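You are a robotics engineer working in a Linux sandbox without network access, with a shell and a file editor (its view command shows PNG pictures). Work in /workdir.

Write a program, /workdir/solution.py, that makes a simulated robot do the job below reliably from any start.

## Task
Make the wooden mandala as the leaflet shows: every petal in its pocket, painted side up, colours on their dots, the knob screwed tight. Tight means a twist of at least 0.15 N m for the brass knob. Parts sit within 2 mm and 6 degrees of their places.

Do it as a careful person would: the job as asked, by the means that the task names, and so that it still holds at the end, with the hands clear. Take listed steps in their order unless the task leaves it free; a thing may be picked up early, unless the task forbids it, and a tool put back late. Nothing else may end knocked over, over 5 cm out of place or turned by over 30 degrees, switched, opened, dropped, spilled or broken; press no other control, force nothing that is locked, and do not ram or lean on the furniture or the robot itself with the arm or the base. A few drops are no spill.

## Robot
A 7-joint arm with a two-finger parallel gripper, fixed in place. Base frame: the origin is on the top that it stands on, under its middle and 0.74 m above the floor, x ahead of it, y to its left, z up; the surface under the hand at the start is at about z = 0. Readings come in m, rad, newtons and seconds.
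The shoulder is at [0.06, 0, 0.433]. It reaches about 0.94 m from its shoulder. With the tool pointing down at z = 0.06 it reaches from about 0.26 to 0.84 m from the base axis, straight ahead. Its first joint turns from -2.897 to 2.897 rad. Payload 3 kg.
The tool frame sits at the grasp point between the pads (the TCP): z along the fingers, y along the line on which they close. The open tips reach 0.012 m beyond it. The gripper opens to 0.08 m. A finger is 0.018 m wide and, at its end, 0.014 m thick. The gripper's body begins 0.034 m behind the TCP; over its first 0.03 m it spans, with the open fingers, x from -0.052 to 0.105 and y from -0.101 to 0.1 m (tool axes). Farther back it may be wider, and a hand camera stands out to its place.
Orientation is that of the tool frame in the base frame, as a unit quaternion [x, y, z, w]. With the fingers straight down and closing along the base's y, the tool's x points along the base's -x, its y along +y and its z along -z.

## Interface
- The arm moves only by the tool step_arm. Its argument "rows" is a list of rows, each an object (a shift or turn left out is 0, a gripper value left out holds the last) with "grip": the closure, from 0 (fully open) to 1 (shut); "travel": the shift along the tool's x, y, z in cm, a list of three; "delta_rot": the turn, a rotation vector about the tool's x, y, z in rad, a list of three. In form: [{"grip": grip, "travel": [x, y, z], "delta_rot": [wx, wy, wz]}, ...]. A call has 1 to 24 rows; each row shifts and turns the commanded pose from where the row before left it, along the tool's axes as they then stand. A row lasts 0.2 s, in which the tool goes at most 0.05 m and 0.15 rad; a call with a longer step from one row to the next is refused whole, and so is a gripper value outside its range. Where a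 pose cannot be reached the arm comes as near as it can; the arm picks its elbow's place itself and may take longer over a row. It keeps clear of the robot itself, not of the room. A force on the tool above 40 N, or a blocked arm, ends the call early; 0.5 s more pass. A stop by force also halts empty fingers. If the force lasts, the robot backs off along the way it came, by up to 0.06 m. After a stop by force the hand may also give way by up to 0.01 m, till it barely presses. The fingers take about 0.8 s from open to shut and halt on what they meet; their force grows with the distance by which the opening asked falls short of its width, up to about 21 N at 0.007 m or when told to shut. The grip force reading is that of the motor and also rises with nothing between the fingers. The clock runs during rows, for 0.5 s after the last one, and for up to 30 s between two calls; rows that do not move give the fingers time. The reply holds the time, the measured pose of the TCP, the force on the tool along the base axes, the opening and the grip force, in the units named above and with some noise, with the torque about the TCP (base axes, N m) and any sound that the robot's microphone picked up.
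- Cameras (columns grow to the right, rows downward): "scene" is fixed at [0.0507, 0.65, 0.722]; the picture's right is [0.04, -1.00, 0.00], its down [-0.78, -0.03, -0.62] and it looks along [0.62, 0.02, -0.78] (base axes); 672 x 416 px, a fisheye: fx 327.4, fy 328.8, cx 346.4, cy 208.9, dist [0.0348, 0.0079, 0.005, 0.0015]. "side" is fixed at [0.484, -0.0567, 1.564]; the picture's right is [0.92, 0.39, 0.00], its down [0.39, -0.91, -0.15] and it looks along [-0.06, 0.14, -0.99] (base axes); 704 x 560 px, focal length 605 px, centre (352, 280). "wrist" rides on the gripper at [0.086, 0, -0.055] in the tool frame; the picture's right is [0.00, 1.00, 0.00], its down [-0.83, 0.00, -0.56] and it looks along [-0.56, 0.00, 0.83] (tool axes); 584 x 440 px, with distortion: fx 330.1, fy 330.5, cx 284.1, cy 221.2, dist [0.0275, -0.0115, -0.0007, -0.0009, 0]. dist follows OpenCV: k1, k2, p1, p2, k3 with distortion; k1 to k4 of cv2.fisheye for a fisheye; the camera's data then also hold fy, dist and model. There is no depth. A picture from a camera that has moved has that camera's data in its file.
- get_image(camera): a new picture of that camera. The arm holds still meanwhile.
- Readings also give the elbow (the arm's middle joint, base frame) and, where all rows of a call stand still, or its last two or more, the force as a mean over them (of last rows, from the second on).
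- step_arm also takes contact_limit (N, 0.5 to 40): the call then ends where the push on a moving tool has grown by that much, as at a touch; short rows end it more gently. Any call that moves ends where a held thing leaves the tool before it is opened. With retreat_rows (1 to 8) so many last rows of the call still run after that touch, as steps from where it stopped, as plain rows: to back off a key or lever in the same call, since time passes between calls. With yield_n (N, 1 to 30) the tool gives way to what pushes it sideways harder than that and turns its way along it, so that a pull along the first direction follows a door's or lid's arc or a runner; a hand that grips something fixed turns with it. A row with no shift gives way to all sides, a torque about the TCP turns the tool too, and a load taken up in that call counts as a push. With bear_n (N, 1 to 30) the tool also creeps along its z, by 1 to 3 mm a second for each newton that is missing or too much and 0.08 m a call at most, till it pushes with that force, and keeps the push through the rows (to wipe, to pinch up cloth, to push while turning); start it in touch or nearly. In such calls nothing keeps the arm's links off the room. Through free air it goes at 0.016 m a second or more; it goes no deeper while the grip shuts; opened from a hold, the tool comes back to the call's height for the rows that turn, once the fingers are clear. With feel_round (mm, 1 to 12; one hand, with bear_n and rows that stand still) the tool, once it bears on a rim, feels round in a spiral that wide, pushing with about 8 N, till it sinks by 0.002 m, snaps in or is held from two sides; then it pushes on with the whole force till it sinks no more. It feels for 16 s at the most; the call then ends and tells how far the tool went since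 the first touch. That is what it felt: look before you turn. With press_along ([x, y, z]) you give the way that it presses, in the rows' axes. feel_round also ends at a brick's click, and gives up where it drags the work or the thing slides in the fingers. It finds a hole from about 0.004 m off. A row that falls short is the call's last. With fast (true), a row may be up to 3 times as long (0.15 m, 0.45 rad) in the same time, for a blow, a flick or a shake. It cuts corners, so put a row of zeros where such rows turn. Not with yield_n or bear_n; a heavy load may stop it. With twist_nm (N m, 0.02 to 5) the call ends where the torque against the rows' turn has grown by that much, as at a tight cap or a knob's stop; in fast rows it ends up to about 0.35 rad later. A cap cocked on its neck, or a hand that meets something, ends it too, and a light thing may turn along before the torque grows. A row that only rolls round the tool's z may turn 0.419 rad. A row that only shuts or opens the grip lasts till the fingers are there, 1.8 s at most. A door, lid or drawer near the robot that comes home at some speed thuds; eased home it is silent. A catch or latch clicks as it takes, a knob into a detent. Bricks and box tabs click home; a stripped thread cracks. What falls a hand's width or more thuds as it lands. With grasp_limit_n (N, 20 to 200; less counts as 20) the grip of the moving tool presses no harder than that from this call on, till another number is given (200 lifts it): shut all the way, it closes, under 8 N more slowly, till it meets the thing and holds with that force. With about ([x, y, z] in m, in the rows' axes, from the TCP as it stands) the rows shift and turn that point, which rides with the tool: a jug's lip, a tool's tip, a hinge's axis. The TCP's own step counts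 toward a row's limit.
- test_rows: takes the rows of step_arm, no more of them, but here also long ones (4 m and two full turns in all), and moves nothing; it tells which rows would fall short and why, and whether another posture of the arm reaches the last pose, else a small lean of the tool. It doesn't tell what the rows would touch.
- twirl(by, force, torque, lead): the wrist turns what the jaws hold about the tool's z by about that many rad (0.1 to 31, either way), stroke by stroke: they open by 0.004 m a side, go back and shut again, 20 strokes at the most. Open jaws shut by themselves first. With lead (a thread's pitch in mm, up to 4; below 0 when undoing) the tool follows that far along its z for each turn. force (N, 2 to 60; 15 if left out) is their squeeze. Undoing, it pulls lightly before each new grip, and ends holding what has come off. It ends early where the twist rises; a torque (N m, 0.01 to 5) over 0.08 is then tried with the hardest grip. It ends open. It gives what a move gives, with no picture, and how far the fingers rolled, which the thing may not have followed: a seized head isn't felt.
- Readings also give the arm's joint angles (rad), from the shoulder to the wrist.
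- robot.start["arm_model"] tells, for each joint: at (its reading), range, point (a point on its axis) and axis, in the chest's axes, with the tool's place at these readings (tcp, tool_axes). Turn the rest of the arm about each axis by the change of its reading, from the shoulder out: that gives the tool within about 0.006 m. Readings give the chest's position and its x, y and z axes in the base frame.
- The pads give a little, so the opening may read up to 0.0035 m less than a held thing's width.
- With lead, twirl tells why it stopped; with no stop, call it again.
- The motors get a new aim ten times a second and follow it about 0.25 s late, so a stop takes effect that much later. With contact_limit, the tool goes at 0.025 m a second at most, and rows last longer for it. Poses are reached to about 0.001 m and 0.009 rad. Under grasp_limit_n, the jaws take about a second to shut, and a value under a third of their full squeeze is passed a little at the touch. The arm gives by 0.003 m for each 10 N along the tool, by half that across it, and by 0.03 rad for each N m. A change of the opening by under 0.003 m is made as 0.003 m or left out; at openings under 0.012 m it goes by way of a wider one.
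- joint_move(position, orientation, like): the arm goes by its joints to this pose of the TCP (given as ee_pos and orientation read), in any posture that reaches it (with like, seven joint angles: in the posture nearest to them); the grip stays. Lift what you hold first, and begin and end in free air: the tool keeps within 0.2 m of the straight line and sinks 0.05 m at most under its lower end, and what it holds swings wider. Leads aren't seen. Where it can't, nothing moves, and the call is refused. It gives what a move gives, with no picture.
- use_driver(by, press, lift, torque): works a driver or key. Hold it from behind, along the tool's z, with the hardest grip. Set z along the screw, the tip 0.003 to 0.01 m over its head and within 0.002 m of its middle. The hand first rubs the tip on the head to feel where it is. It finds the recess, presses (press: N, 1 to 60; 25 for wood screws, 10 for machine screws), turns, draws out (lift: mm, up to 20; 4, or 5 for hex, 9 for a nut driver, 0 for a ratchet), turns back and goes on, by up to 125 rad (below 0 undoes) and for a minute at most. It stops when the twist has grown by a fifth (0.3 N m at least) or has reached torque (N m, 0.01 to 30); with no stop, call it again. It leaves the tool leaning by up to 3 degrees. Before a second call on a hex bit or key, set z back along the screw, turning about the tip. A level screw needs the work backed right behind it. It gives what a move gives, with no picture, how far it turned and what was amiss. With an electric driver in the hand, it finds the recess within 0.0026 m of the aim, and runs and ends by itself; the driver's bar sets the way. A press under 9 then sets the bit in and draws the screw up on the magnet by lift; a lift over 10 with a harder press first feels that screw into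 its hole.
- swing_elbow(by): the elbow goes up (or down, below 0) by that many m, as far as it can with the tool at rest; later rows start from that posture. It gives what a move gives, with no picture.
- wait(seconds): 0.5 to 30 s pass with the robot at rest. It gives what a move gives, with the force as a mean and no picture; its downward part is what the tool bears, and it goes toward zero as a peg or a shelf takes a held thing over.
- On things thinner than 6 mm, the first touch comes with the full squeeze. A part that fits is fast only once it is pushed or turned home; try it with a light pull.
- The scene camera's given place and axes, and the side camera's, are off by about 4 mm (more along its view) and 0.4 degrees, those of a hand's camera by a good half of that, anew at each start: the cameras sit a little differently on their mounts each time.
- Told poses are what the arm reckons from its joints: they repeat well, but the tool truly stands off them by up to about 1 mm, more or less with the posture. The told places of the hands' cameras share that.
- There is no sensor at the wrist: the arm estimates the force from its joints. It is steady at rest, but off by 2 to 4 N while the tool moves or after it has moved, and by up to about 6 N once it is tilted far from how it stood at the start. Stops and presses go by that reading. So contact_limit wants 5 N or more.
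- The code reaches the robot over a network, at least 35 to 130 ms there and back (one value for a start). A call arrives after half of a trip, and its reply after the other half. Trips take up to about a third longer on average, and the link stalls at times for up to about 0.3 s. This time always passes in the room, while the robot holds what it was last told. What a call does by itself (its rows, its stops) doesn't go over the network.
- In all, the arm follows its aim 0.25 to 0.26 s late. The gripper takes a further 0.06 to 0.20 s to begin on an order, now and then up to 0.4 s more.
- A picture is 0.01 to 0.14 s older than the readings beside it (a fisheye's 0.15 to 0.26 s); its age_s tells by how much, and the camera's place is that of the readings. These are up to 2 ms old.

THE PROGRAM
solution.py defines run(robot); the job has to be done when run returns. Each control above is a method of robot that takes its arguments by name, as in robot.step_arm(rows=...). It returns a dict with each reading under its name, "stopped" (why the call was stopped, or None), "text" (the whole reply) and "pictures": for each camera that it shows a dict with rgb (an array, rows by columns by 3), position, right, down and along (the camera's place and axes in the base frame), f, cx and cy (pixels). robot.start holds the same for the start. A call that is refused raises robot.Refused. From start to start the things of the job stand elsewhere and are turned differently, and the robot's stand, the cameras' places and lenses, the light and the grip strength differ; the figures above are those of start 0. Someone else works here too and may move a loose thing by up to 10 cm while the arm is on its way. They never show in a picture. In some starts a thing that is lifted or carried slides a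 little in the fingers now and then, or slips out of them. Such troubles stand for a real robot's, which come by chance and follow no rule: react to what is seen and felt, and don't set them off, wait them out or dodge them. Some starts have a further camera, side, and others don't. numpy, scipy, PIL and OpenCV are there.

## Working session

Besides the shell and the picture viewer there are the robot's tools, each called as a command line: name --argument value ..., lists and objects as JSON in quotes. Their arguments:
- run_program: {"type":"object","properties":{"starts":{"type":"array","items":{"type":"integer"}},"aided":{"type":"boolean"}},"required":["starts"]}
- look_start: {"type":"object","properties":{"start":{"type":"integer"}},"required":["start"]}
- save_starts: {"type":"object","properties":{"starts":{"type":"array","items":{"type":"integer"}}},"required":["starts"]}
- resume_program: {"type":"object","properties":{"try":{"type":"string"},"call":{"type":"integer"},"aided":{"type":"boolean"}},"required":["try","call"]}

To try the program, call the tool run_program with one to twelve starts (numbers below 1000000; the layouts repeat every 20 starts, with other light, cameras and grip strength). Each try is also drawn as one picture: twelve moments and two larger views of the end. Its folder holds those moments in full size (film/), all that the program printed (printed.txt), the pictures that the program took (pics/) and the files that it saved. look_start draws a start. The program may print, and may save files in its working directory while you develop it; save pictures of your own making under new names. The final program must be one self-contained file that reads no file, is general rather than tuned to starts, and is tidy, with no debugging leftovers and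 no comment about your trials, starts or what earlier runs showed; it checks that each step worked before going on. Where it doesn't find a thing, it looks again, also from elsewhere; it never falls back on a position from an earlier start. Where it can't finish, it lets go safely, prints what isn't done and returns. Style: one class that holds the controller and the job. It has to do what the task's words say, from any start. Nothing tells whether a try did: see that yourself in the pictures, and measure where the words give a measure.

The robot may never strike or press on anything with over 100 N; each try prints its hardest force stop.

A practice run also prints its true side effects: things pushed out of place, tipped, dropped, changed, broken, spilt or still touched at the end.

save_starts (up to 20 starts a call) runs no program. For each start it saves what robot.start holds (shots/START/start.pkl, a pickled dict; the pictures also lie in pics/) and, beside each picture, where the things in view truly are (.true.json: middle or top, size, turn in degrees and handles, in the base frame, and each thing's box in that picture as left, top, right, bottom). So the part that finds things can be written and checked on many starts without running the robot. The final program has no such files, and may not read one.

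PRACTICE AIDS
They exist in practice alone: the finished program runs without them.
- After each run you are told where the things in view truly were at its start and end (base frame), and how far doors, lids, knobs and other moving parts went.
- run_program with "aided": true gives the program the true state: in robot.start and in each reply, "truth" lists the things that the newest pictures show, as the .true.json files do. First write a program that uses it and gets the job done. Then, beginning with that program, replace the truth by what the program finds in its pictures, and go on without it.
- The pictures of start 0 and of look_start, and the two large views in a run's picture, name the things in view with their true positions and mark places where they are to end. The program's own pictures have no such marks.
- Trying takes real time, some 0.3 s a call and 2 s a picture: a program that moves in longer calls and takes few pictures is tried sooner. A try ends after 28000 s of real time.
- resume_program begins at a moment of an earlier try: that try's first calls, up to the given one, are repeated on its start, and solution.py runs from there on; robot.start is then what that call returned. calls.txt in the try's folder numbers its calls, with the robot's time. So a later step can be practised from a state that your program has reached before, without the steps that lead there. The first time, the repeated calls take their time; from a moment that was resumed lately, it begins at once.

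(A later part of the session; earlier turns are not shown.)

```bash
            if view is not None:
                near_board = apart(item.pose, self.board) < BOARD_RADIUS + 0.06
                if near_board:
                    self.track_board(view)
                self.note_parts(view, near_board)
            if item.exact:
                item.misses -= 1
        return None

    def confirm(self, item, view):
        """Measures a loose part again. True if it still lies where it was."""
        view = self.behind_things(view)
        spread = (0.002, 0.002, 0.0003, 1e-3, 1e-3, 1e-3) if item.name == 'knob' else RESTING
        share, pose = fit_part(view, item.name, item.pose, spread, (8, 4, 2))
        step = offset(item.pose, pose)
        if share > 0.7 and np.linalg.norm(step[:3]) < 0.004 and np.linalg.norm(step[3:]) < 0.1:
            item.pose = pose if lean_of(pose) > 0.04 else flat(*pose[:3, 3], yaw_of(pose))
            return True
        item.exact = False
        self.note_parts(view, apart(item.pose, self.board) < BOARD_RADIUS + 0.06)
        return False

    def track_held(self, view):
        """Measures how the held part sits in the fingers. True if the picture shows it."""
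        name, guess = self.held.name, self.tool @ self.held.pose
        spread = (0.002, 0.002, 0.0003, 1e-3, 1e-3, 1e-3) if name == 'knob' else (0.002, 0.002, 0.002, 0.05, 0.05, 0.05)
        share, pose = fit_part(view, name, guess, spread, (8, 4, 2))
        if share < 0.75 and name != 'knob':
            part = KINDS[name]
            found = [fit_part(view, name, search(view, grey, part.art, part.outline, nudge(guess, [0, 0, z, 0, pitch, 0]), 0.02,
                                                 0.001, np.linspace(-0.3, 0.3, 7), 3)[1], ASKEW, (10, 6, 3, 2))
                     for z, pitch in ((0, 0), (-0.006, 0), (0, 0.2), (0, -0.2))]
            share, pose = max(found, key=lambda fit: fit[0])
        if share < 0.7:
            return False
        self.held.pose = np.linalg.inv(self.tool) @ pose
        return True

    def sits(self, seat, view):
        """Whether a picture shows a part in its seat, flat and all the way down."""
        home = self.board @ seat.pose
        part = KINDS[seat.name]
        above = [other for other in self.seats if other.filled and other.pose[2, 3] > seat.pose[2, 3]]
        view = covered(self.behind_things(view), [carry(self.board @ other.pose, KINDS[other.name].body) for other in above])
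        share, pose = fit_part(view, seat.name, home, (0.002, 0.002, 0.002, 0.05, 0.05, 0.05), (6, 3, 2))
        step = offset(home, pose)
        return (share > 0.7 and np.linalg.norm(step[:2]) < 0.0018 and abs(step[2]) < 0.0013
                and np.linalg.norm(step[3:5]) < 0.045 and (part.repeats > 1 or abs(step[5]) < 0.07))

    # ------------------------------------------------------------ handling

    def still_holds(self):
        """Whether the part is still between the fingers. If not, it is to be looked for below them."""
        if self.held and abs(self.gap - self.held.width + 0.001) > 0.0045:
            self.add_loose(self.held.name, flat(*self.tool[:2, 3], self.level), False)
            self.held = None
            self.set_gap(min(WIDEST, self.gap + 0.012))
        return self.held is not None

    def pick_up(self, item, plan):
        """Takes a part, if it still lies where it was. True once it hangs in the fingers."""
        self.set_gap(plan.opening)
        if not self.travel(plan.start):
            item.failed.append(item.pose @ plan.grip)
            return False
        if not self.confirm(item, self.look()):
            return False
        tool = item.pose @ plan.grip
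        reached = self.glide(shifted(tool, 0.55 * plan.rise))
        for _ in range(2):
            if reached and not self.glide(tool, 0.004, contact_limit=TOUCH):
                continue
            break
        if not reached or np.linalg.norm(self.tool[:3, 3] - tool[:3, 3]) > 0.0025:
            self.glide(shifted(tool, plan.rise))
            item.failed.append(tool)
            item.exact = False
            return False
        self.command('step_arm', rows=[{'grip': 1.0}])
        self.loose = [other for other in self.loose if other is not item]
        self.held = SimpleNamespace(name=item.name, width=plan.width,
                                    pose=shifted(np.linalg.inv(self.tool) @ item.pose, np.zeros(3)))
        self.held.pose[1, 3] = np.linalg.inv(plan.grip)[1, 3]
        if not self.still_holds():
            self.set_gap(plan.opening)
            self.loose[-1].failed = item.failed + [tool]
        self.glide(shifted(tool, plan.rise))
        return self.still_holds()

    def let_go(self, rise=LIFT):
        """Opens the fingers a little and lifts the hand off the part. Gives the pose where the part was left."""
        pose = self.tool @ self.held.pose
        self.set_gap(self.gap + 0.0055)
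        self.held = None
        self.rise(rise)
        return pose

    def lower(self, depth):
        """Goes down gently by depth, or till the held part bears on something."""
        goal = shifted(self.aim, -depth * UP)
        return self.glide(goal, 0.001 if depth < 0.02 else 0.002, contact_limit=TOUCH)

    def free_places(self, near):
        """Poses on bare table where a part is easy to take, the nearest to a pose first."""
        places = [carry(self.table, np.array([x, y, 0])) for x in np.arange(-0.3, 0.1, 0.04) for y in np.arange(-0.44, 0.45, 0.04)]
        places = [flat(*place[:2], self.level) for place in places
                  if 0.3 < np.linalg.norm((place - SHOULDER)[:2]) < 0.62 and distance(place + 0.08 * UP, self.walls) > 0.1]
        return sorted((place for place in places if apart(place, self.board) > BOARD_RADIUS + 0.07
                       and all(apart(place, item.pose) > 0.085 for item in self.loose)), key=lambda place: apart(place, near))

    def put_down(self, pose):
        """Lays the held part on the table at a pose."""
        for _ in range(2):
            end = self.stances(pose @ np.linalg.inv(self.held.pose), self.gap + 0.006, [slab(self.level - 0.01)], LIFT * UP)
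            if end is None or not self.travel(end.joints[(end.cost + 0.15 * np.linalg.norm(end.joints - self.joints, axis=1)).argmin()]):
                return False
            self.lower(LIFT + 0.004)
            if self.still_holds():
                self.add_loose(self.held.name, flat(*(self.tool @ self.held.pose)[:2, 3], self.level), False)
                self.let_go()
            return True

    def lay_aside(self):
        """Frees the hand of what it holds, onto the nearest bare piece of table."""
        for place in self.free_places(self.tool)[:12]:
            if not self.still_holds():
                return
            for spin in (0, 1, -1):
                if self.held and self.put_down(place @ flat(0, 0, 0, yaw_of(self.tool @ self.held.pose) + spin)):
                    return

    def seats_for(self, name):
        """The empty seats of a part as (cost, pose, seat); those that are hard to reach are to be filled first."""
        return [(4 * np.linalg.norm((self.board @ seat.pose)[:2, 3] - SHOULDER[:2]) * (name == 'dotted'),
                 self.board @ seat.pose @ flat(0, 0, 0, 2 * np.pi * k / KINDS[name].repeats), seat)
                for seat in self.seats if seat.name == name and not seat.filled for k in range(KINDS[name].repeats)]

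    def relay(self, item):
        """Moves a part that cannot go straight to its seat to a place from which it can."""
        for place in self.free_places(item.pose)[:9:4]:
            yaws = np.arange(8) * np.pi / 4 + yaw_of(item.pose)
            trials = [SimpleNamespace(name=item.name, pose=place @ flat(0, 0, 0, yaw), failed=[]) for yaw in yaws]
            onward = [(self.choose_grip(trial, self.seats_for(item.name)), trial.pose) for trial in trials]
            places = [(0.5 * plan.cost, pose, None) for plan, pose in onward if plan]
            plan = places and self.choose_grip(item, places, spare=True)
            if plan:
                if self.pick_up(item, plan):
                    self.put_down(plan.pose)
                return
        item.misses += 1
        item.exact = False

    def over_seat(self, plan):
        """Brings the held part over its seat and measures both. Gives the tool's pose that seats it, or None."""
        if not self.travel(plan.end) or not self.still_holds():
            return None
        view = self.look()
        if not self.track_held(view) or not self.track_board(view):
            return None
        return view

    def insert(self, plan):
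        """Lowers the held part into its seat, and lets go. True if it was left there."""
        seat, home = plan.seat, np.linalg.inv(self.board) @ plan.pose
        entry = (BOARD_TOP if seat.name not in ('disc', 'knob') else STUD_TOP) - home[2, 3]
        if not self.travel(plan.end):
            return False
        for attempt in range(4):
            if not self.still_holds():
                return False
            view = self.look()
            if not self.track_held(view) or not self.track_board(view):
                return False
            goal = self.board @ home @ np.linalg.inv(self.held.pose)
            waiting = shifted(goal, self.lift_over(plan.pose) * UP)
            if not self.glide(waiting) or not self.close_in(shifted(goal, (entry + 0.0018) * UP)):
                return False
            for _ in range(2):
                self.lower(self.tool[2, 3] - goal[2, 3] + 0.0008)
                short = self.tool[2, 3] - goal[2, 3]
                if short < (entry + 0.0012 if seat.name == 'knob' else 0.0022):
                    break
            if not self.still_holds():
                return False
            if seat.name == 'knob':
                if abs(short - entry) < 0.002 or short < entry:
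                    return True
            elif short < entry - 0.0025:
                self.let_go()
                return True
            self.glide(waiting)
        return False

    def screw_down(self, seat):
        """Turns the knob, which stands on the stud, till it is tight. True if it got tight."""
        for _ in range(10):
            self.command('twirl', by=9.0, force=15, torque=0.2, lead=1.25)
            self.aim, self.held = self.tool, None
            if 'rose to the torque' in self.reading['text']:
                self.rise(LIFT)
                return True
        self.rise(LIFT)
        return False

    def fit(self, name):
        """Brings one part of this name into its seat. True once it is seen to sit there."""
        for _ in range(10):
            item = self.locate(name)
            if item is None:
                return False
            plan = self.choose_grip(item, self.seats_for(name))
            if plan is None:
                self.relay(item)
            elif self.pick_up(item, plan) and self.insert(plan):
                if name == 'knob':
                    plan.seat.filled = self.screw_down(plan.seat)
                else:
                    view = self.look()
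                    plan.seat.filled = True
                    self.track_board(view)
                    plan.seat.filled = self.sits(plan.seat, view)
                if plan.seat.filled:
                    return True
                self.add_loose(name, flat(*plan.pose[:2, 3], self.level), False)
            if self.still_holds():
                self.lay_aside()
        return False

    def build(self):
        self.rise(max(0.0, 0.42 - self.tool[2, 3]))
        view, self.board = self.find_board()
        self.find_leaflet(view)
        self.calibrate()
        self.survey()
        for step in LEAFLET_STEPS:
            missing = [name for name in step if not self.fit(name)]
            if missing:
                raise RuntimeError('I cannot seat: ' + ', '.join(missing))

    def run(self):
        try:
            self.build()
            print('The mandala is done.')
        except RuntimeError as trouble:
            print(f'Not done. {trouble}.')
            if self.still_holds():
                self.lay_aside()
        self.rise(0.05)


def run(robot):
    Mandala(robot).run()
E
cat > z_debug.py <<'E'


# ---------------------------------------------------------------- DEBUG (not part of the final program)
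import pickle as _pickle, time as _time, traceback as _tb, functools as _ft
_LOG = []
_T = open('trace.txt', 'w')
_depth = [0]
np.set_printoptions(suppress=True, linewidth=200, precision=4)
def _fmt(x):
    if isinstance(x, np.ndarray) and x.shape == (4, 4): return f'<{x[0,3]*1e3:.1f} {x[1,3]*1e3:.1f} {x[2,3]*1e3:.1f} y{np.degrees(yaw_of(x)):.1f} l{np.degrees(lean_of(x)):.1f}>'
    if isinstance(x, np.ndarray): return str(np.round(x, 3)) if x.size < 9 else 'arr'
    if isinstance(x, SimpleNamespace):
        if hasattr(x, 'rgb'): return 'view'
        return '{' + ' '.join(f'{k}={_fmt(v)}' for k, v in vars(x).items() if k not in ('failed', 'start', 'end', 'seat')) + '}'
    if isinstance(x, (list, tuple)): return '[' + ' '.join(_fmt(v) for v in x) + ']' if len(x) < 5 else f'list{len(x)}'
    if isinstance(x, (float, np.floating)): return f'{x:.4g}'
    return str(x)
def _say(*a):
    _T.write('  ' * _depth[0] + ' '.join(str(x) for x in a) + '\n'); _T.flush()
def _wrap(name):
    f = getattr(Mandala, name)
    @_ft.wraps(f)
    def g(self, *a, **k):
        t = _time.process_time()
        if name in _BIG: _say(f'> {name}', *map(_fmt, a), f'@{self.reading["clock"]}')
        _depth[0] += 1
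        try: r = f(self, *a, **k)
        finally: _depth[0] -= 1
        extra = ''
        if name == 'track_board': extra = _fmt(self.board)
        if name == 'track_held' and self.held: extra = _fmt(self.held.pose) + ' world ' + _fmt(self.tool @ self.held.pose)
        if name == 'close_in': extra = str(np.round(np.r_[self.tool[:3, 3] - a[0][:3, 3], offset(a[0], self.tool)[3:]] * 1e3, 2))
        if name == 'calibrate': extra = f'{self.mount*1e3} {_fmt(self.board)} {[s.name for s in self.seats[:7]]}'
        if name in ('note_parts',): extra = ' '.join(f'{i.name}{"*"*i.exact}({i.pose[0,3]*1e3:.0f},{i.pose[1,3]*1e3:.0f})' for i in self.loose)
        _say(f'{"<" if name in _BIG else "-"} {name}', *([] if name in _BIG else map(_fmt, a)), '=', _fmt(r), extra, f'cpu {_time.process_time()-t:.1f}')
        return r
    setattr(Mandala, name, g)
_BIG = [n for n in ('fit', 'locate', 'relay', 'pick_up', 'insert', 'screw_down', 'lay_aside', 'survey', 'calibrate', 'find_board', 'find_leaflet', 'put_down', 'audit', 'turn_over', 'recover_board', 'tighten', 'study') if hasattr(Mandala, n)]
for _n in _BIG + [n for n in ('choose_grip', 'look_at', 'travel', 'track_board', 'track_held', 'sits', 'confirm', 'note_parts', 'close_in', 'lower') if hasattr(Mandala, n)]: _wrap(_n)
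_fp = fit_part
def fit_part(view, name, guess, *a, **k):
    r = _fp(view, name, guess, *a, **k)
    _say('  fit', name, f'{r[0]:.2f}', _fmt(r[1]), np.round(offset(guess, r[1]) * 1e3, 1))
    return r
class _Robot:
    def __init__(s, r): s.r = r; s.start = r.start; s.Refused = r.Refused; s.last = r.start; s.n = 0
    def __getattr__(s, name):
        def call(**k):
            try: r = getattr(s.r, name)(**k)
            except s.r.Refused as e: _say('  REFUSED', name, str(e)[:200]); s.n += 1; raise
            s.n += 1
            if name == 'get_image':
                _LOG.append((s.n, {k: v for k, v in s.last.items() if k != 'pictures'}, r['pictures']['wrist'], r.get('truth'))); _say(f'  pic {len(_LOG)-1} call {s.n}')
            else:
                s.last = r
                if r['stopped'] or name not in ('step_arm', 'joint_move') or 'thud' in r['text'] or 'sound' in r['text']:
                    rest = [l for l in r['text'].split('\n') if l.split(':')[0] not in ('clock', 'ee_pos', 'orientation', 'force', 'moment', 'finger_gap', 'grasp_force', 'joint angles', 'elbow', 'chest position', 'chest axes', "joints allow a turn about the tool's z of")]
                    _say(f'  call {s.n}', name, r['ee_pos'], 'F', r['force'], r['moment'], 'gap', r['finger_gap'], r['grasp_force'], str(r['stopped'])[:70], str(rest)[:330] if name != 'step_arm' or 'changed by as much' not in r['text'] else '')
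                if name == 'joint_move' and np.abs(np.array(r['joint angles']) - k['like']).max() > 0.12 and not r['stopped']: _say('  posture off', np.round(np.array(r['joint angles']) - k['like'], 2), np.round(k['like'], 2))
                if name == 'step_arm' and k['rows'][0].get('grip') == 1.0: _say('  shut', r['finger_gap'], r['grasp_force'])
            return r
        return call
def run(robot):
    r = _Robot(robot); job = Mandala(r)
    try: job.run()
    except Exception: _say(_tb.format_exc()); raise
    finally:
        _pickle.dump(_LOG, open('log.pkl', 'wb')); _pickle.dump({k: v for k, v in vars(job).items() if k not in ('robot', 'reading')}, open('state.pkl', 'wb'))
E
cat > ../dev/mk.sh <<'E'
#!/bin/bash
cd /workdir/src
if [ "$1" = final ]; then cat [a-y]_*.py > ../solution.py; else cat [a-z]_*.py > ../solution.py; fi
python -m py_compile ../solution.py && wc -l ../solution.py
E
chmod +x ../dev/mk.sh; cd ../dev; cat > p1.py <<'E'
from lib import *
# offline planning check on all layouts, with true poses and a fake arm
LAY=pickle.load(open('layouts.pkl','rb')); NAME=lambda t:t['name'].split()[0 if 'petal' in t['name'] else 1]
class Fake:
    Refused=KeyError
    def __init__(s): s.start=s.make(np.array([0,0,0,2.2,0,.9,0.]),.08); s.moves=0
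    def make(s,q,gap):
        T=tool_at(q); s.q=q; s.gap=gap; return {'ee_pos':T[:3,3],'orientation':Rotation.from_matrix(T[:3,:3]).as_quat(),'joint angles':q,'finger_gap':gap,'stopped':None}
    def joint_move(s,position,orientation,like): s.moves+=1; s.top=max(getattr(s,'top',0),position[2]); return s.make(np.array(like),s.gap)
    def step_arm(s,rows,**k): return s.make(s.q,.08*(1-rows[0]['grip']) if 'grip' in rows[0] else s.gap)
def setup(n):
    r=Fake(); j=Mandala(r); B,L=LAY[n]; j.board=flat(*B[:2,3],0,yaw_of(L)-np.pi/7); j.table=pose=L
    fences = [((1, 0, 0), TABLE_BACK), ((0, 1, 0), TABLE_SIDE), ((0, -1, 0), TABLE_SIDE)]
    j.walls += [solid(carry(pose, SHEET))] + [np.array([np.r_[-pose[:3, :3] @ way, pose[:3, :3] @ way @ pose[:3, 3] + far]], np.float32) for way, far in fences]
    places=[(c,2*k+1,OUTER_SEAT,POCKET_FLOOR) for k,c in enumerate('red pink purple blue green yellow orange'.split())]+[('dotted',2*k,INNER_SEAT,POCKET_FLOOR) for k in range(7)]+[('disc',0,0,HUB_TOP),('knob',0,0,.048)]
    j.seats=[SimpleNamespace(name=name, pose=flat(0, 0, 0, k * np.pi / POCKETS) @ flat(radius, 0, z), filled=False) for name,k,radius,z in places]
    for t in truth(n): j.add_loose(NAME(t),flat(*t['centre'][:2],0,np.radians(t['yaw'])),True)
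    return r,j
def go(j,r,item,plan):
    j.set_gap(plan.opening); r.moves=0; ok1=j.travel(plan.start); m1=r.moves; r.moves=0; r.top=0
    j.held=SimpleNamespace(name=item.name,pose=np.linalg.inv(plan.grip),width=plan.width); j.set_gap(plan.width); j.loose=[o for o in j.loose if o is not item]
    ok2=j.travel(plan.end); j.held=None
    return f'{np.pi-lean_of(plan.grip):.2f}'+('' if ok1 else ' NOWAY1')+('' if ok2 else ' NOWAY2')+(f' h{r.top:.2f}' if r.top>.14 else '')
if __name__=='__main__':
  for n in map(int,sys.argv[1:]):
    r,j=setup(n); out=[]; t0=time.time()
    for step in LEAFLET_STEPS:
        for name in step:
            item=min([i for i in j.loose if i.name==name],key=lambda i:apart(i.pose,j.tool))
            plan=j.choose_grip(item,j.seats_for(name)); s=name[:3]+' '
            if plan is None:
                res=[]; j.pick_up=lambda item,plan:res.append(plan); j.relay(item)
                if not res: out.append(s+f'IMPOSSIBLE{item.pose[:2,3]}'); j.loose=[o for o in j.loose if o is not item]; continue
                s+='RELAY '+go(j,r,item,res[0])+' > '; item=j.add_loose(name,res[0].pose,True); plan=j.choose_grip(item,j.seats_for(name))
            s+=go(j,r,item,plan); plan.seat.filled=True
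            if s[4:]!='0.00': out.append(s)
    print(n,f'{time.time()-t0:.0f}s',' | '.join(out),flush=True)
E
export OMP_NUM_THREADS=1 OPENBLAS_NUM_THREADS=1; (python p1.py 0 1 2 3 4 5 6 7 8 9 > /tmp/a.txt 2>&1 &  python p1.py 10 11 12 13 14 15 16 17 18 19 > /tmp/b.txt 2>&1; wait); cat /tmp/a.txt /tmp/b.txt
```

```text
0 22s red 0.15 | pur 0.72 | blu 0.15 | dot RELAY 0.72 > 0.00 | dot RELAY 0.72 > 0.00 | dis 0.15 | kno 0.00 h0.22
1 42s blu 0.15 h0.23 | dot RELAY 0.00 > 0.00 | dot 0.00 h0.23 | dot 0.00 h0.23 | dis 0.00 h0.37
2 83s gre 0.15 | ora 0.60 | pur RELAY 0.50 > 0.00 | blu 0.45 | dot IMPOSSIBLE[ 0.161 -0.13 ] | dot 0.00 h0.23 | dot RELAY 0.60 > 0.00 | dot 0.30 | kno RELAY 0.30 h0.37 > 0.00
3 20s yel 0.30 | dot 0.15 h0.23 | dot 0.00 h0.38
4 13s pin 0.60 h0.23 | blu 0.45 | dot 0.45 | dot 0.15 | dis 0.00 h0.22
5 47s yel IMPOSSIBLE[0.601 0.448] | ora 0.60 | pur 0.85 h0.37 | blu 0.30 | dot 0.85 | kno 0.00 h0.22
6 58s gre 0.60 | ora 0.45 h0.19 | blu IMPOSSIBLE[ 0.578 -0.195] | dot 0.15 | dot 0.15 | dot RELAY 0.00 > 0.15 | dot 0.15 h0.23
7 53s red RELAY 0.00 > 0.00 | pin 0.00 h0.23 | pur RELAY 0.72 > 0.00 | dot 0.72 | dot 0.15 | dot 0.00 h0.23 | kno RELAY 0.72 > 0.00
8 53s yel 0.00 h0.23 | red RELAY 0.30 > 0.00 | dot 0.45 | dot IMPOSSIBLE[ 0.082 -0.144] | dot 0.15 h0.37 | dis 0.00 h0.22
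9 40s yel 0.00 h0.22 | pur 0.72 | kno RELAY 0.15 h0.22 > 0.00
10 13s yel 0.15 | dot RELAY 0.15 > 0.00
11 52s gre 0.15 | yel 0.60 | ora 0.15 h0.23 | pur IMPOSSIBLE[ 0.076 -0.148] | blu RELAY 0.00 > 0.15 | dot 0.00 h0.22 | dis 0.00 h0.22
12 32s gre 0.60 | yel 0.60 h0.23 | ora 0.00 h0.23 | pin 0.45 | blu 0.60 | dot 0.30 | dot RELAY 0.72 > 0.00 | dot 0.15
13 30s gre 0.00 h0.22 | yel 0.00 h0.37 | red RELAY 0.60 > 0.00 | blu 0.15 h0.22 | dot 0.15 | dot 0.30 | dis 0.30
14 30s gre 0.30 | pur 0.85 | dot RELAY 0.00 > 0.00 | dot 0.15 h0.22 | dot RELAY 0.15 > 0.00 | dis 0.00 h0.22
15 32s gre RELAY 0.00 > 0.15 | yel 0.00 h0.22 | blu RELAY 0.00 > 0.00 | dot 0.72 | dot 0.60 h0.38 | dot 0.00 h0.23 | dis 0.00 h0.37
16 77s red RELAY 0.85 > 0.00 | pur IMPOSSIBLE[ 0.108 -0.15 ] | dot RELAY 0.00 > 0.00 | dot 0.15 | dot 0.00 h0.22 | kno 0.00 h0.38
17 101s gre 0.00 h0.22 | red 0.00 h0.23 | pur 0.85 | dot IMPOSSIBLE[ 0.122 -0.165] | dot 0.45 h0.37 | dot 0.00 h0.37
18 23s pur IMPOSSIBLE[ 0.186 -0.015] | dot 0.00 h0.22 | dot 0.00 h0.37 | dis 0.00 h0.22
19 45s gre RELAY 0.60 > 0.00 | pur IMPOSSIBLE[ 0.14  -0.161] | dot 0.45 | dot RELAY 0.00 > 0.00 | dis 0.00 h0.22 | kno RELAY 0.30 > 0.00
```

```bash
cd /workdir; ls; wc -l src/*.py dev/*.py; cat dev/mk.sh; cat src/a_head.py src/b_things.py
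```

```text
dev
pics
runs
shots
solution.py
src
start0
v
    83 src/a_head.py
   125 src/b_things.py
   260 src/c_vision.py
   193 src/d_arm.py
   631 src/e_job.py
    68 src/z_debug.py
    43 dev/cam.py
    23 dev/exp_head.py
    36 dev/kin.py
    49 dev/lib.py
    27 dev/m18.py
    37 dev/p1.py
     8 dev/sheet.py
     9 dev/t1.py
    22 dev/t10.py
    21 dev/t11.py
    15 dev/t12.py
    19 dev/t13.py
    15 dev/t2.py
    30 dev/t3.py
     7 dev/t4.py
     8 dev/t5.py
    53 dev/t6.py
     8 dev/t7.py
    19 dev/t8.py
     5 dev/t9.py
    19 dev/u1.py
    20 dev/u10.py
    14 dev/u11.py
    24 dev/u2.py
    20 dev/u3.py
    34 dev/u4.py
    26 dev/u5.py
    15 dev/u6.py
    23 dev/u7.py
    12 dev/u8.py
     9 dev/u9.py
  2030 total
#!/bin/bash
cd /workdir/src
if [ "$1" = final ]; then cat [a-y]_*.py > ../solution.py; else cat [a-z]_*.py > ../solution.py; fi
python -m py_compile ../solution.py && wc -l ../solution.py
"""Builds the wooden mandala with a 7-joint arm, guided by the camera on its wrist.

Lengths are in metres and angles in radians, except for outlines, which are listed in
millimetres. A pose is a 4 x 4 matrix in the base frame. A part's frame lies in the middle
of its foot, with z up and x toward its tip.
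"""
import heapq
from types import SimpleNamespace

import cv2
import numpy as np
from scipy.ndimage import gaussian_filter1d, maximum_filter
from scipy.optimize import linear_sum_assignment
from scipy.spatial import ConvexHull
from scipy.spatial.transform import Rotation

UP = np.array([0.0, 0.0, 1.0])


# ---------------------------------------------------------------- poses

def turn(axis, angle):
    """Rotation matrices about a coordinate axis (0, 1, 2) for one angle or an array of them."""
    angle = np.asarray(angle, float)
    i, j = (axis + 1) % 3, (axis + 2) % 3
    matrix = np.zeros(angle.shape + (3, 3))
    matrix[..., axis, axis] = 1
    matrix[..., i, i] = matrix[..., j, j] = np.cos(angle)
    matrix[..., j, i] = np.sin(angle)
    matrix[..., i, j] = -np.sin(angle)
    return matrix


def pose_of(position=(0, 0, 0), rotation=np.eye(3)):
    pose = np.eye(4)
    pose[:3, :3], pose[:3, 3] = rotation, position
    return pose


def flat(x, y, z, yaw=0.0):
    return pose_of((x, y, z), turn(2, yaw))


def nudge(pose, step):
    """The pose shifted by step[:3] and turned by step[3:], both in its own axes."""
    return pose @ pose_of(step[:3], cv2.Rodrigues(np.array(step[3:], float))[0])


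def offset(pose, other):
    """The step that nudges a pose onto another."""
    between = np.linalg.inv(pose) @ other
    return np.r_[between[:3, 3], Rotation.from_matrix(between[:3, :3]).as_rotvec()]


def shifted(pose, shift):
    return pose_of(pose[:3, 3] + shift, pose[:3, :3])


def carry(pose, points):
    return points @ pose[:3, :3].T + pose[:3, 3]


def yaw_of(pose):
    return np.arctan2(pose[1, 0], pose[0, 0])


def lean_of(pose):
    return np.arccos(np.clip(pose[2, 2], -1, 1))


def apart(pose, other):
    """Level distance between two poses."""
    return np.linalg.norm(pose[:2, 3] - other[:2, 3])


def wrap(angle):
    return (angle + np.pi) % (2 * np.pi) - np.pi


def pointing_down(yaw, tilt=0.0):
    """Tool axes with the camera behind the fingers as seen along yaw, and raised by tilt."""
    return turn(2, yaw) @ turn(1, tilt) @ np.diag([-1.0, 1.0, -1.0])


# ---------------------------------------------------------------- the things of the job

def leaf(*half):
    """A counter-clockwise outline from its half on the +y side, listed from foot to tip."""
    half = np.array(half, float) / 1000
    return np.vstack([half * [1, -1], half[half[:, 1] > 0][::-1]])


def circle(x, y, diameter, corners=16):
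    angles = np.arange(corners) * 2 * np.pi / corners
    return (np.c_[np.cos(angles), np.sin(angles)] * diameter / 2 / np.cos(np.pi / corners) + [x, y]) / 1000


def line(*points):
    return np.array(points, float) / 1000


def closed(outline):
    return np.vstack([outline, outline[:1]])


def around(outline, count):
    """Copies of an outline, turned evenly round the origin."""
    return [outline @ turn(2, 2 * np.pi * k / count)[:2, :2].T for k in range(count)]


def at_height(outline, z):
    return np.c_[outline, np.full(len(outline), z)]


def prism(outline, low, high):
    return np.vstack([at_height(outline, low), at_height(outline, high)])


def drawing(z, shade, marks, spacing):
    """A flat print at height z. Each mark is (outline, shade): a patch of that shade, or a thin
    dark line where the shade is None. It comes with points along all edges, their normals
    (toward the brighter side) and whether they lie on a line."""
    points, normals, on_line = [], [], []
    for outline, inside in marks:
        path = outline if inside is None else closed(outline)
        for a, b in zip(path[:-1], path[1:]):
            length = np.linalg.norm(b - a)
            count = max(1, round(length / spacing))
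            outward = np.array([b[1] - a[1], a[0] - b[0], 0]) / length
            for k in range(count):
                points.append(np.r_[a + (b - a) * (k + 0.5) / count, z])
                normals.append(outward if inside is None or inside < 0.8 else -outward)
                on_line.append(inside is None)
    return SimpleNamespace(z=z, shade=shade, marks=marks, points=np.array(points), normals=np.array(normals),
                           tangents=np.cross(normals, UP), on_line=np.array(on_line))


POCKETS = 7
BOARD_RADIUS, BOARD_TOP, POCKET_FLOOR, HUB_TOP, STUD_TOP = 0.14, 0.023, 0.017, 0.036, 0.0565
OUTER_SEAT, INNER_SEAT, COLOUR_DOT = 0.1003, 0.0488, 0.0965
OUTER_POCKET = leaf((69.5, 9), (78.5, 17), (89.5, 21.5), (101.8, 20.6), (114.1, 14.7), (124.1, 7.8), (131.4, 1.7))
INNER_POCKET = leaf((21.5, 5.2), (29.4, 9.7), (39.2, 12.3), (50.2, 11.8), (61.1, 8.5), (69.8, 4.6), (76.4, 1.1))
BOARD = drawing(BOARD_TOP, 0.55, (
    [(circle(0, 0, 279.8, 160), 1.0)]
    + [(pocket, 0.5) for pocket in around(OUTER_POCKET @ turn(2, np.pi / POCKETS)[:2, :2].T, POCKETS)]
    + [(pocket, 0.5) for pocket in around(INNER_POCKET, POCKETS)]
    + [(dot, 0.2) for x, size in ((94, 8.1), (107, 6.2), (118, 4.4), (127, 2.8))
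       for dot in around(circle(x, 0, size, 8), POCKETS)]), 0.005)
HUB = prism(circle(0, 0, 26), BOARD_TOP, HUB_TOP)
STUD = prism(circle(0, 0, 8), HUB_TOP, STUD_TOP)

PETAL_OUTLINE = leaf((-30.2, 8.7), (-21.8, 16.1), (-11, 20.6), (1, 19.8), (13.2, 14), (23, 7.2), (30.2, 1.1))
PETAL_PRINT = drawing(0.016, 0.5, (
    [(closed(leaf((-28.57, 7.91), (-20.94, 14.62), (-10.67, 18.86), (0.49, 18.08), (12.39, 12.43), (21.56, 6.18),
                  (28.06, 0.71))), None),
     (closed(leaf((-26.59, 4.74), (-21.61, 8.86), (-15.16, 11.43), (-8.01, 10.86), (-1, 7.74), (4.52, 4.19),
                  (8.95, 0.92))), None),
     (line((-25, 0), (26, 0)), None)]
    + [(circle(x, side * y, 2.25, 6), 1.0) for x, y in ((13.52, 4.24), (18.1, 3.57)) for side in (1, -1)]), 0.002)

DOTTED_OUTLINE = leaf((-26.6, 4.8), (-19.1, 8.9), (-9.7, 11.5), (1, 11), (11.5, 7.8), (20, 4.1), (26.6, 0.7))
DOTTED_PRINT = drawing(0.019, 0.2, (
    [(line((-24.85, 0), (-24.85, -3.75), (-18.46, -7.42), (-9.36, -9.84), (0.95, -9.39), (11.36, -6.14),
           (19.44, -2.57), (24.5, -0.5), (24.5, 0)), 1.0),
     (circle(-9.79, 4.71, 5.35, 10), 1.0), (circle(3.09, 4.36, 4.15, 10), 1.0)]
    + [(line((x, -1), end), None) for x, end in ((-20.09, (-16.3, -6.1)), (-12.72, (-7.78, -8.8)), (-5.26, (-0.41, -8.4)),
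                                                 (2.34, (6.8, -6.2)), (10.2, (13.68, -3.4)))]), 0.0015)

DISC_OUTLINE = circle(0, 0, 58, 24)
DISC_PRINT = drawing(0.012, 1.0, (
    [(closed(circle(0, 0, 39.15, 42)), None), (circle(0, 0, 9.2), 0.5)]
    + [(dot, 0.2) for dot in around(circle(22.35, 0, 3.25, 6), 14)]
    + [(arc, None) for arc in around(np.roll(circle(22.35, 0, 9.5, 12), 3, axis=0)[:7], 14)]), 0.003)

KNOB_OUTLINE = circle(0, 0, 28, 24)
KNOB_BODY = np.vstack([at_height(KNOB_OUTLINE * size, z) for size, z in
                       ((1, 0), (1, 0.0105), (0.85, 0.0135), (0.6, 0.0156), (0.25, 0.0168))])



def kind(outline, height, art, repeats, holds, spare_holds, sink, body=None):
    """What there is to know of a kind of part. Its print looks alike so many times in a turn (repeats).
    A hold is (heading in degrees, x, y, width in mm); spare holds only serve to move the part about.
    sink is how far its foot has to stand out below the fingers."""
    return SimpleNamespace(outline=outline, height=height, art=art, repeats=repeats, holds=holds,
                           spare_holds=spare_holds, sink=sink, body=prism(outline, 0, height) if body is None else body)


PETAL = kind(PETAL_OUTLINE, 0.016, PETAL_PRINT, 1, [(0, -7, 0, 41), (24, -5, 0.5, 42), (-24, -5, -0.5, 42)],
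             [(90, 0, 0, 60.4), (90, 0, 5, 60.4), (90, 0, -5, 60.4), (80, 0, 0, 61), (100, 0, 0, 61)], 0.0068)
DOTTED = kind(DOTTED_OUTLINE, 0.019, DOTTED_PRINT, 1, [(0, 1.5, 0, 23), (0, 4.5, 0, 23), (0, -2, 0, 23)],
              [(16, -4, 0, 23), (-16, -4, 0, 23), (90, 0, 0, 53.2), (90, 0, 5, 53.2), (90, 0, -5, 53.2),
               (80, 0, 0, 53.5), (100, 0, 0, 53.5)], 0.0068)
DISC = kind(DISC_OUTLINE, 0.012, DISC_PRINT, 14, [(k * 180 / 7, 0, 0, 58) for k in range(7)], [], 0.0025)
KNOB = kind(KNOB_OUTLINE, 0.017, None, 8, [(k * 22.5, 0, 0, 28) for k in range(8)], [], 0.0018, KNOB_BODY)

# The hue of each paint as an angle in degrees, as hue_of() gives it.
HUES = {'green': 201, 'yellow': 275, 'orange': 305, 'red': 15, 'pink': 45, 'purple': 77, 'blue': 127}
KINDS = {**dict.fromkeys(HUES, PETAL), 'dotted': DOTTED, 'disc': DISC, 'knob': KNOB}
LEAFLET_STEPS = (('green', 'yellow', 'orange', 'red'), ('pink', 'purple', 'blue'), ('dotted',) * POCKETS,
                 ('disc',), ('knob',))

# The leaflet's stand, in a frame whose x points to it from the board: its foot line, its bulk, and the table.
SHEET_EDGE = drawing(0.003, 0.65, [(line((166, -211.5), (230, -211.5), (230, 211.5), (166, 211.5)), 1.0)], 0.01)
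SHEET_EDGE_RIM = line((146, -240), (186, -240), (186, 240), (146, 240))
SHEET = np.array([(x, y, z) for y in (-0.215, 0.215) for x, z in ((0.162, 0), (0.316, 0.268), (0.365, 0.268), (0.365, 0))])
TABLE_BACK, TABLE_FRONT, TABLE_SIDE = 0.372, -0.4, 0.59
```

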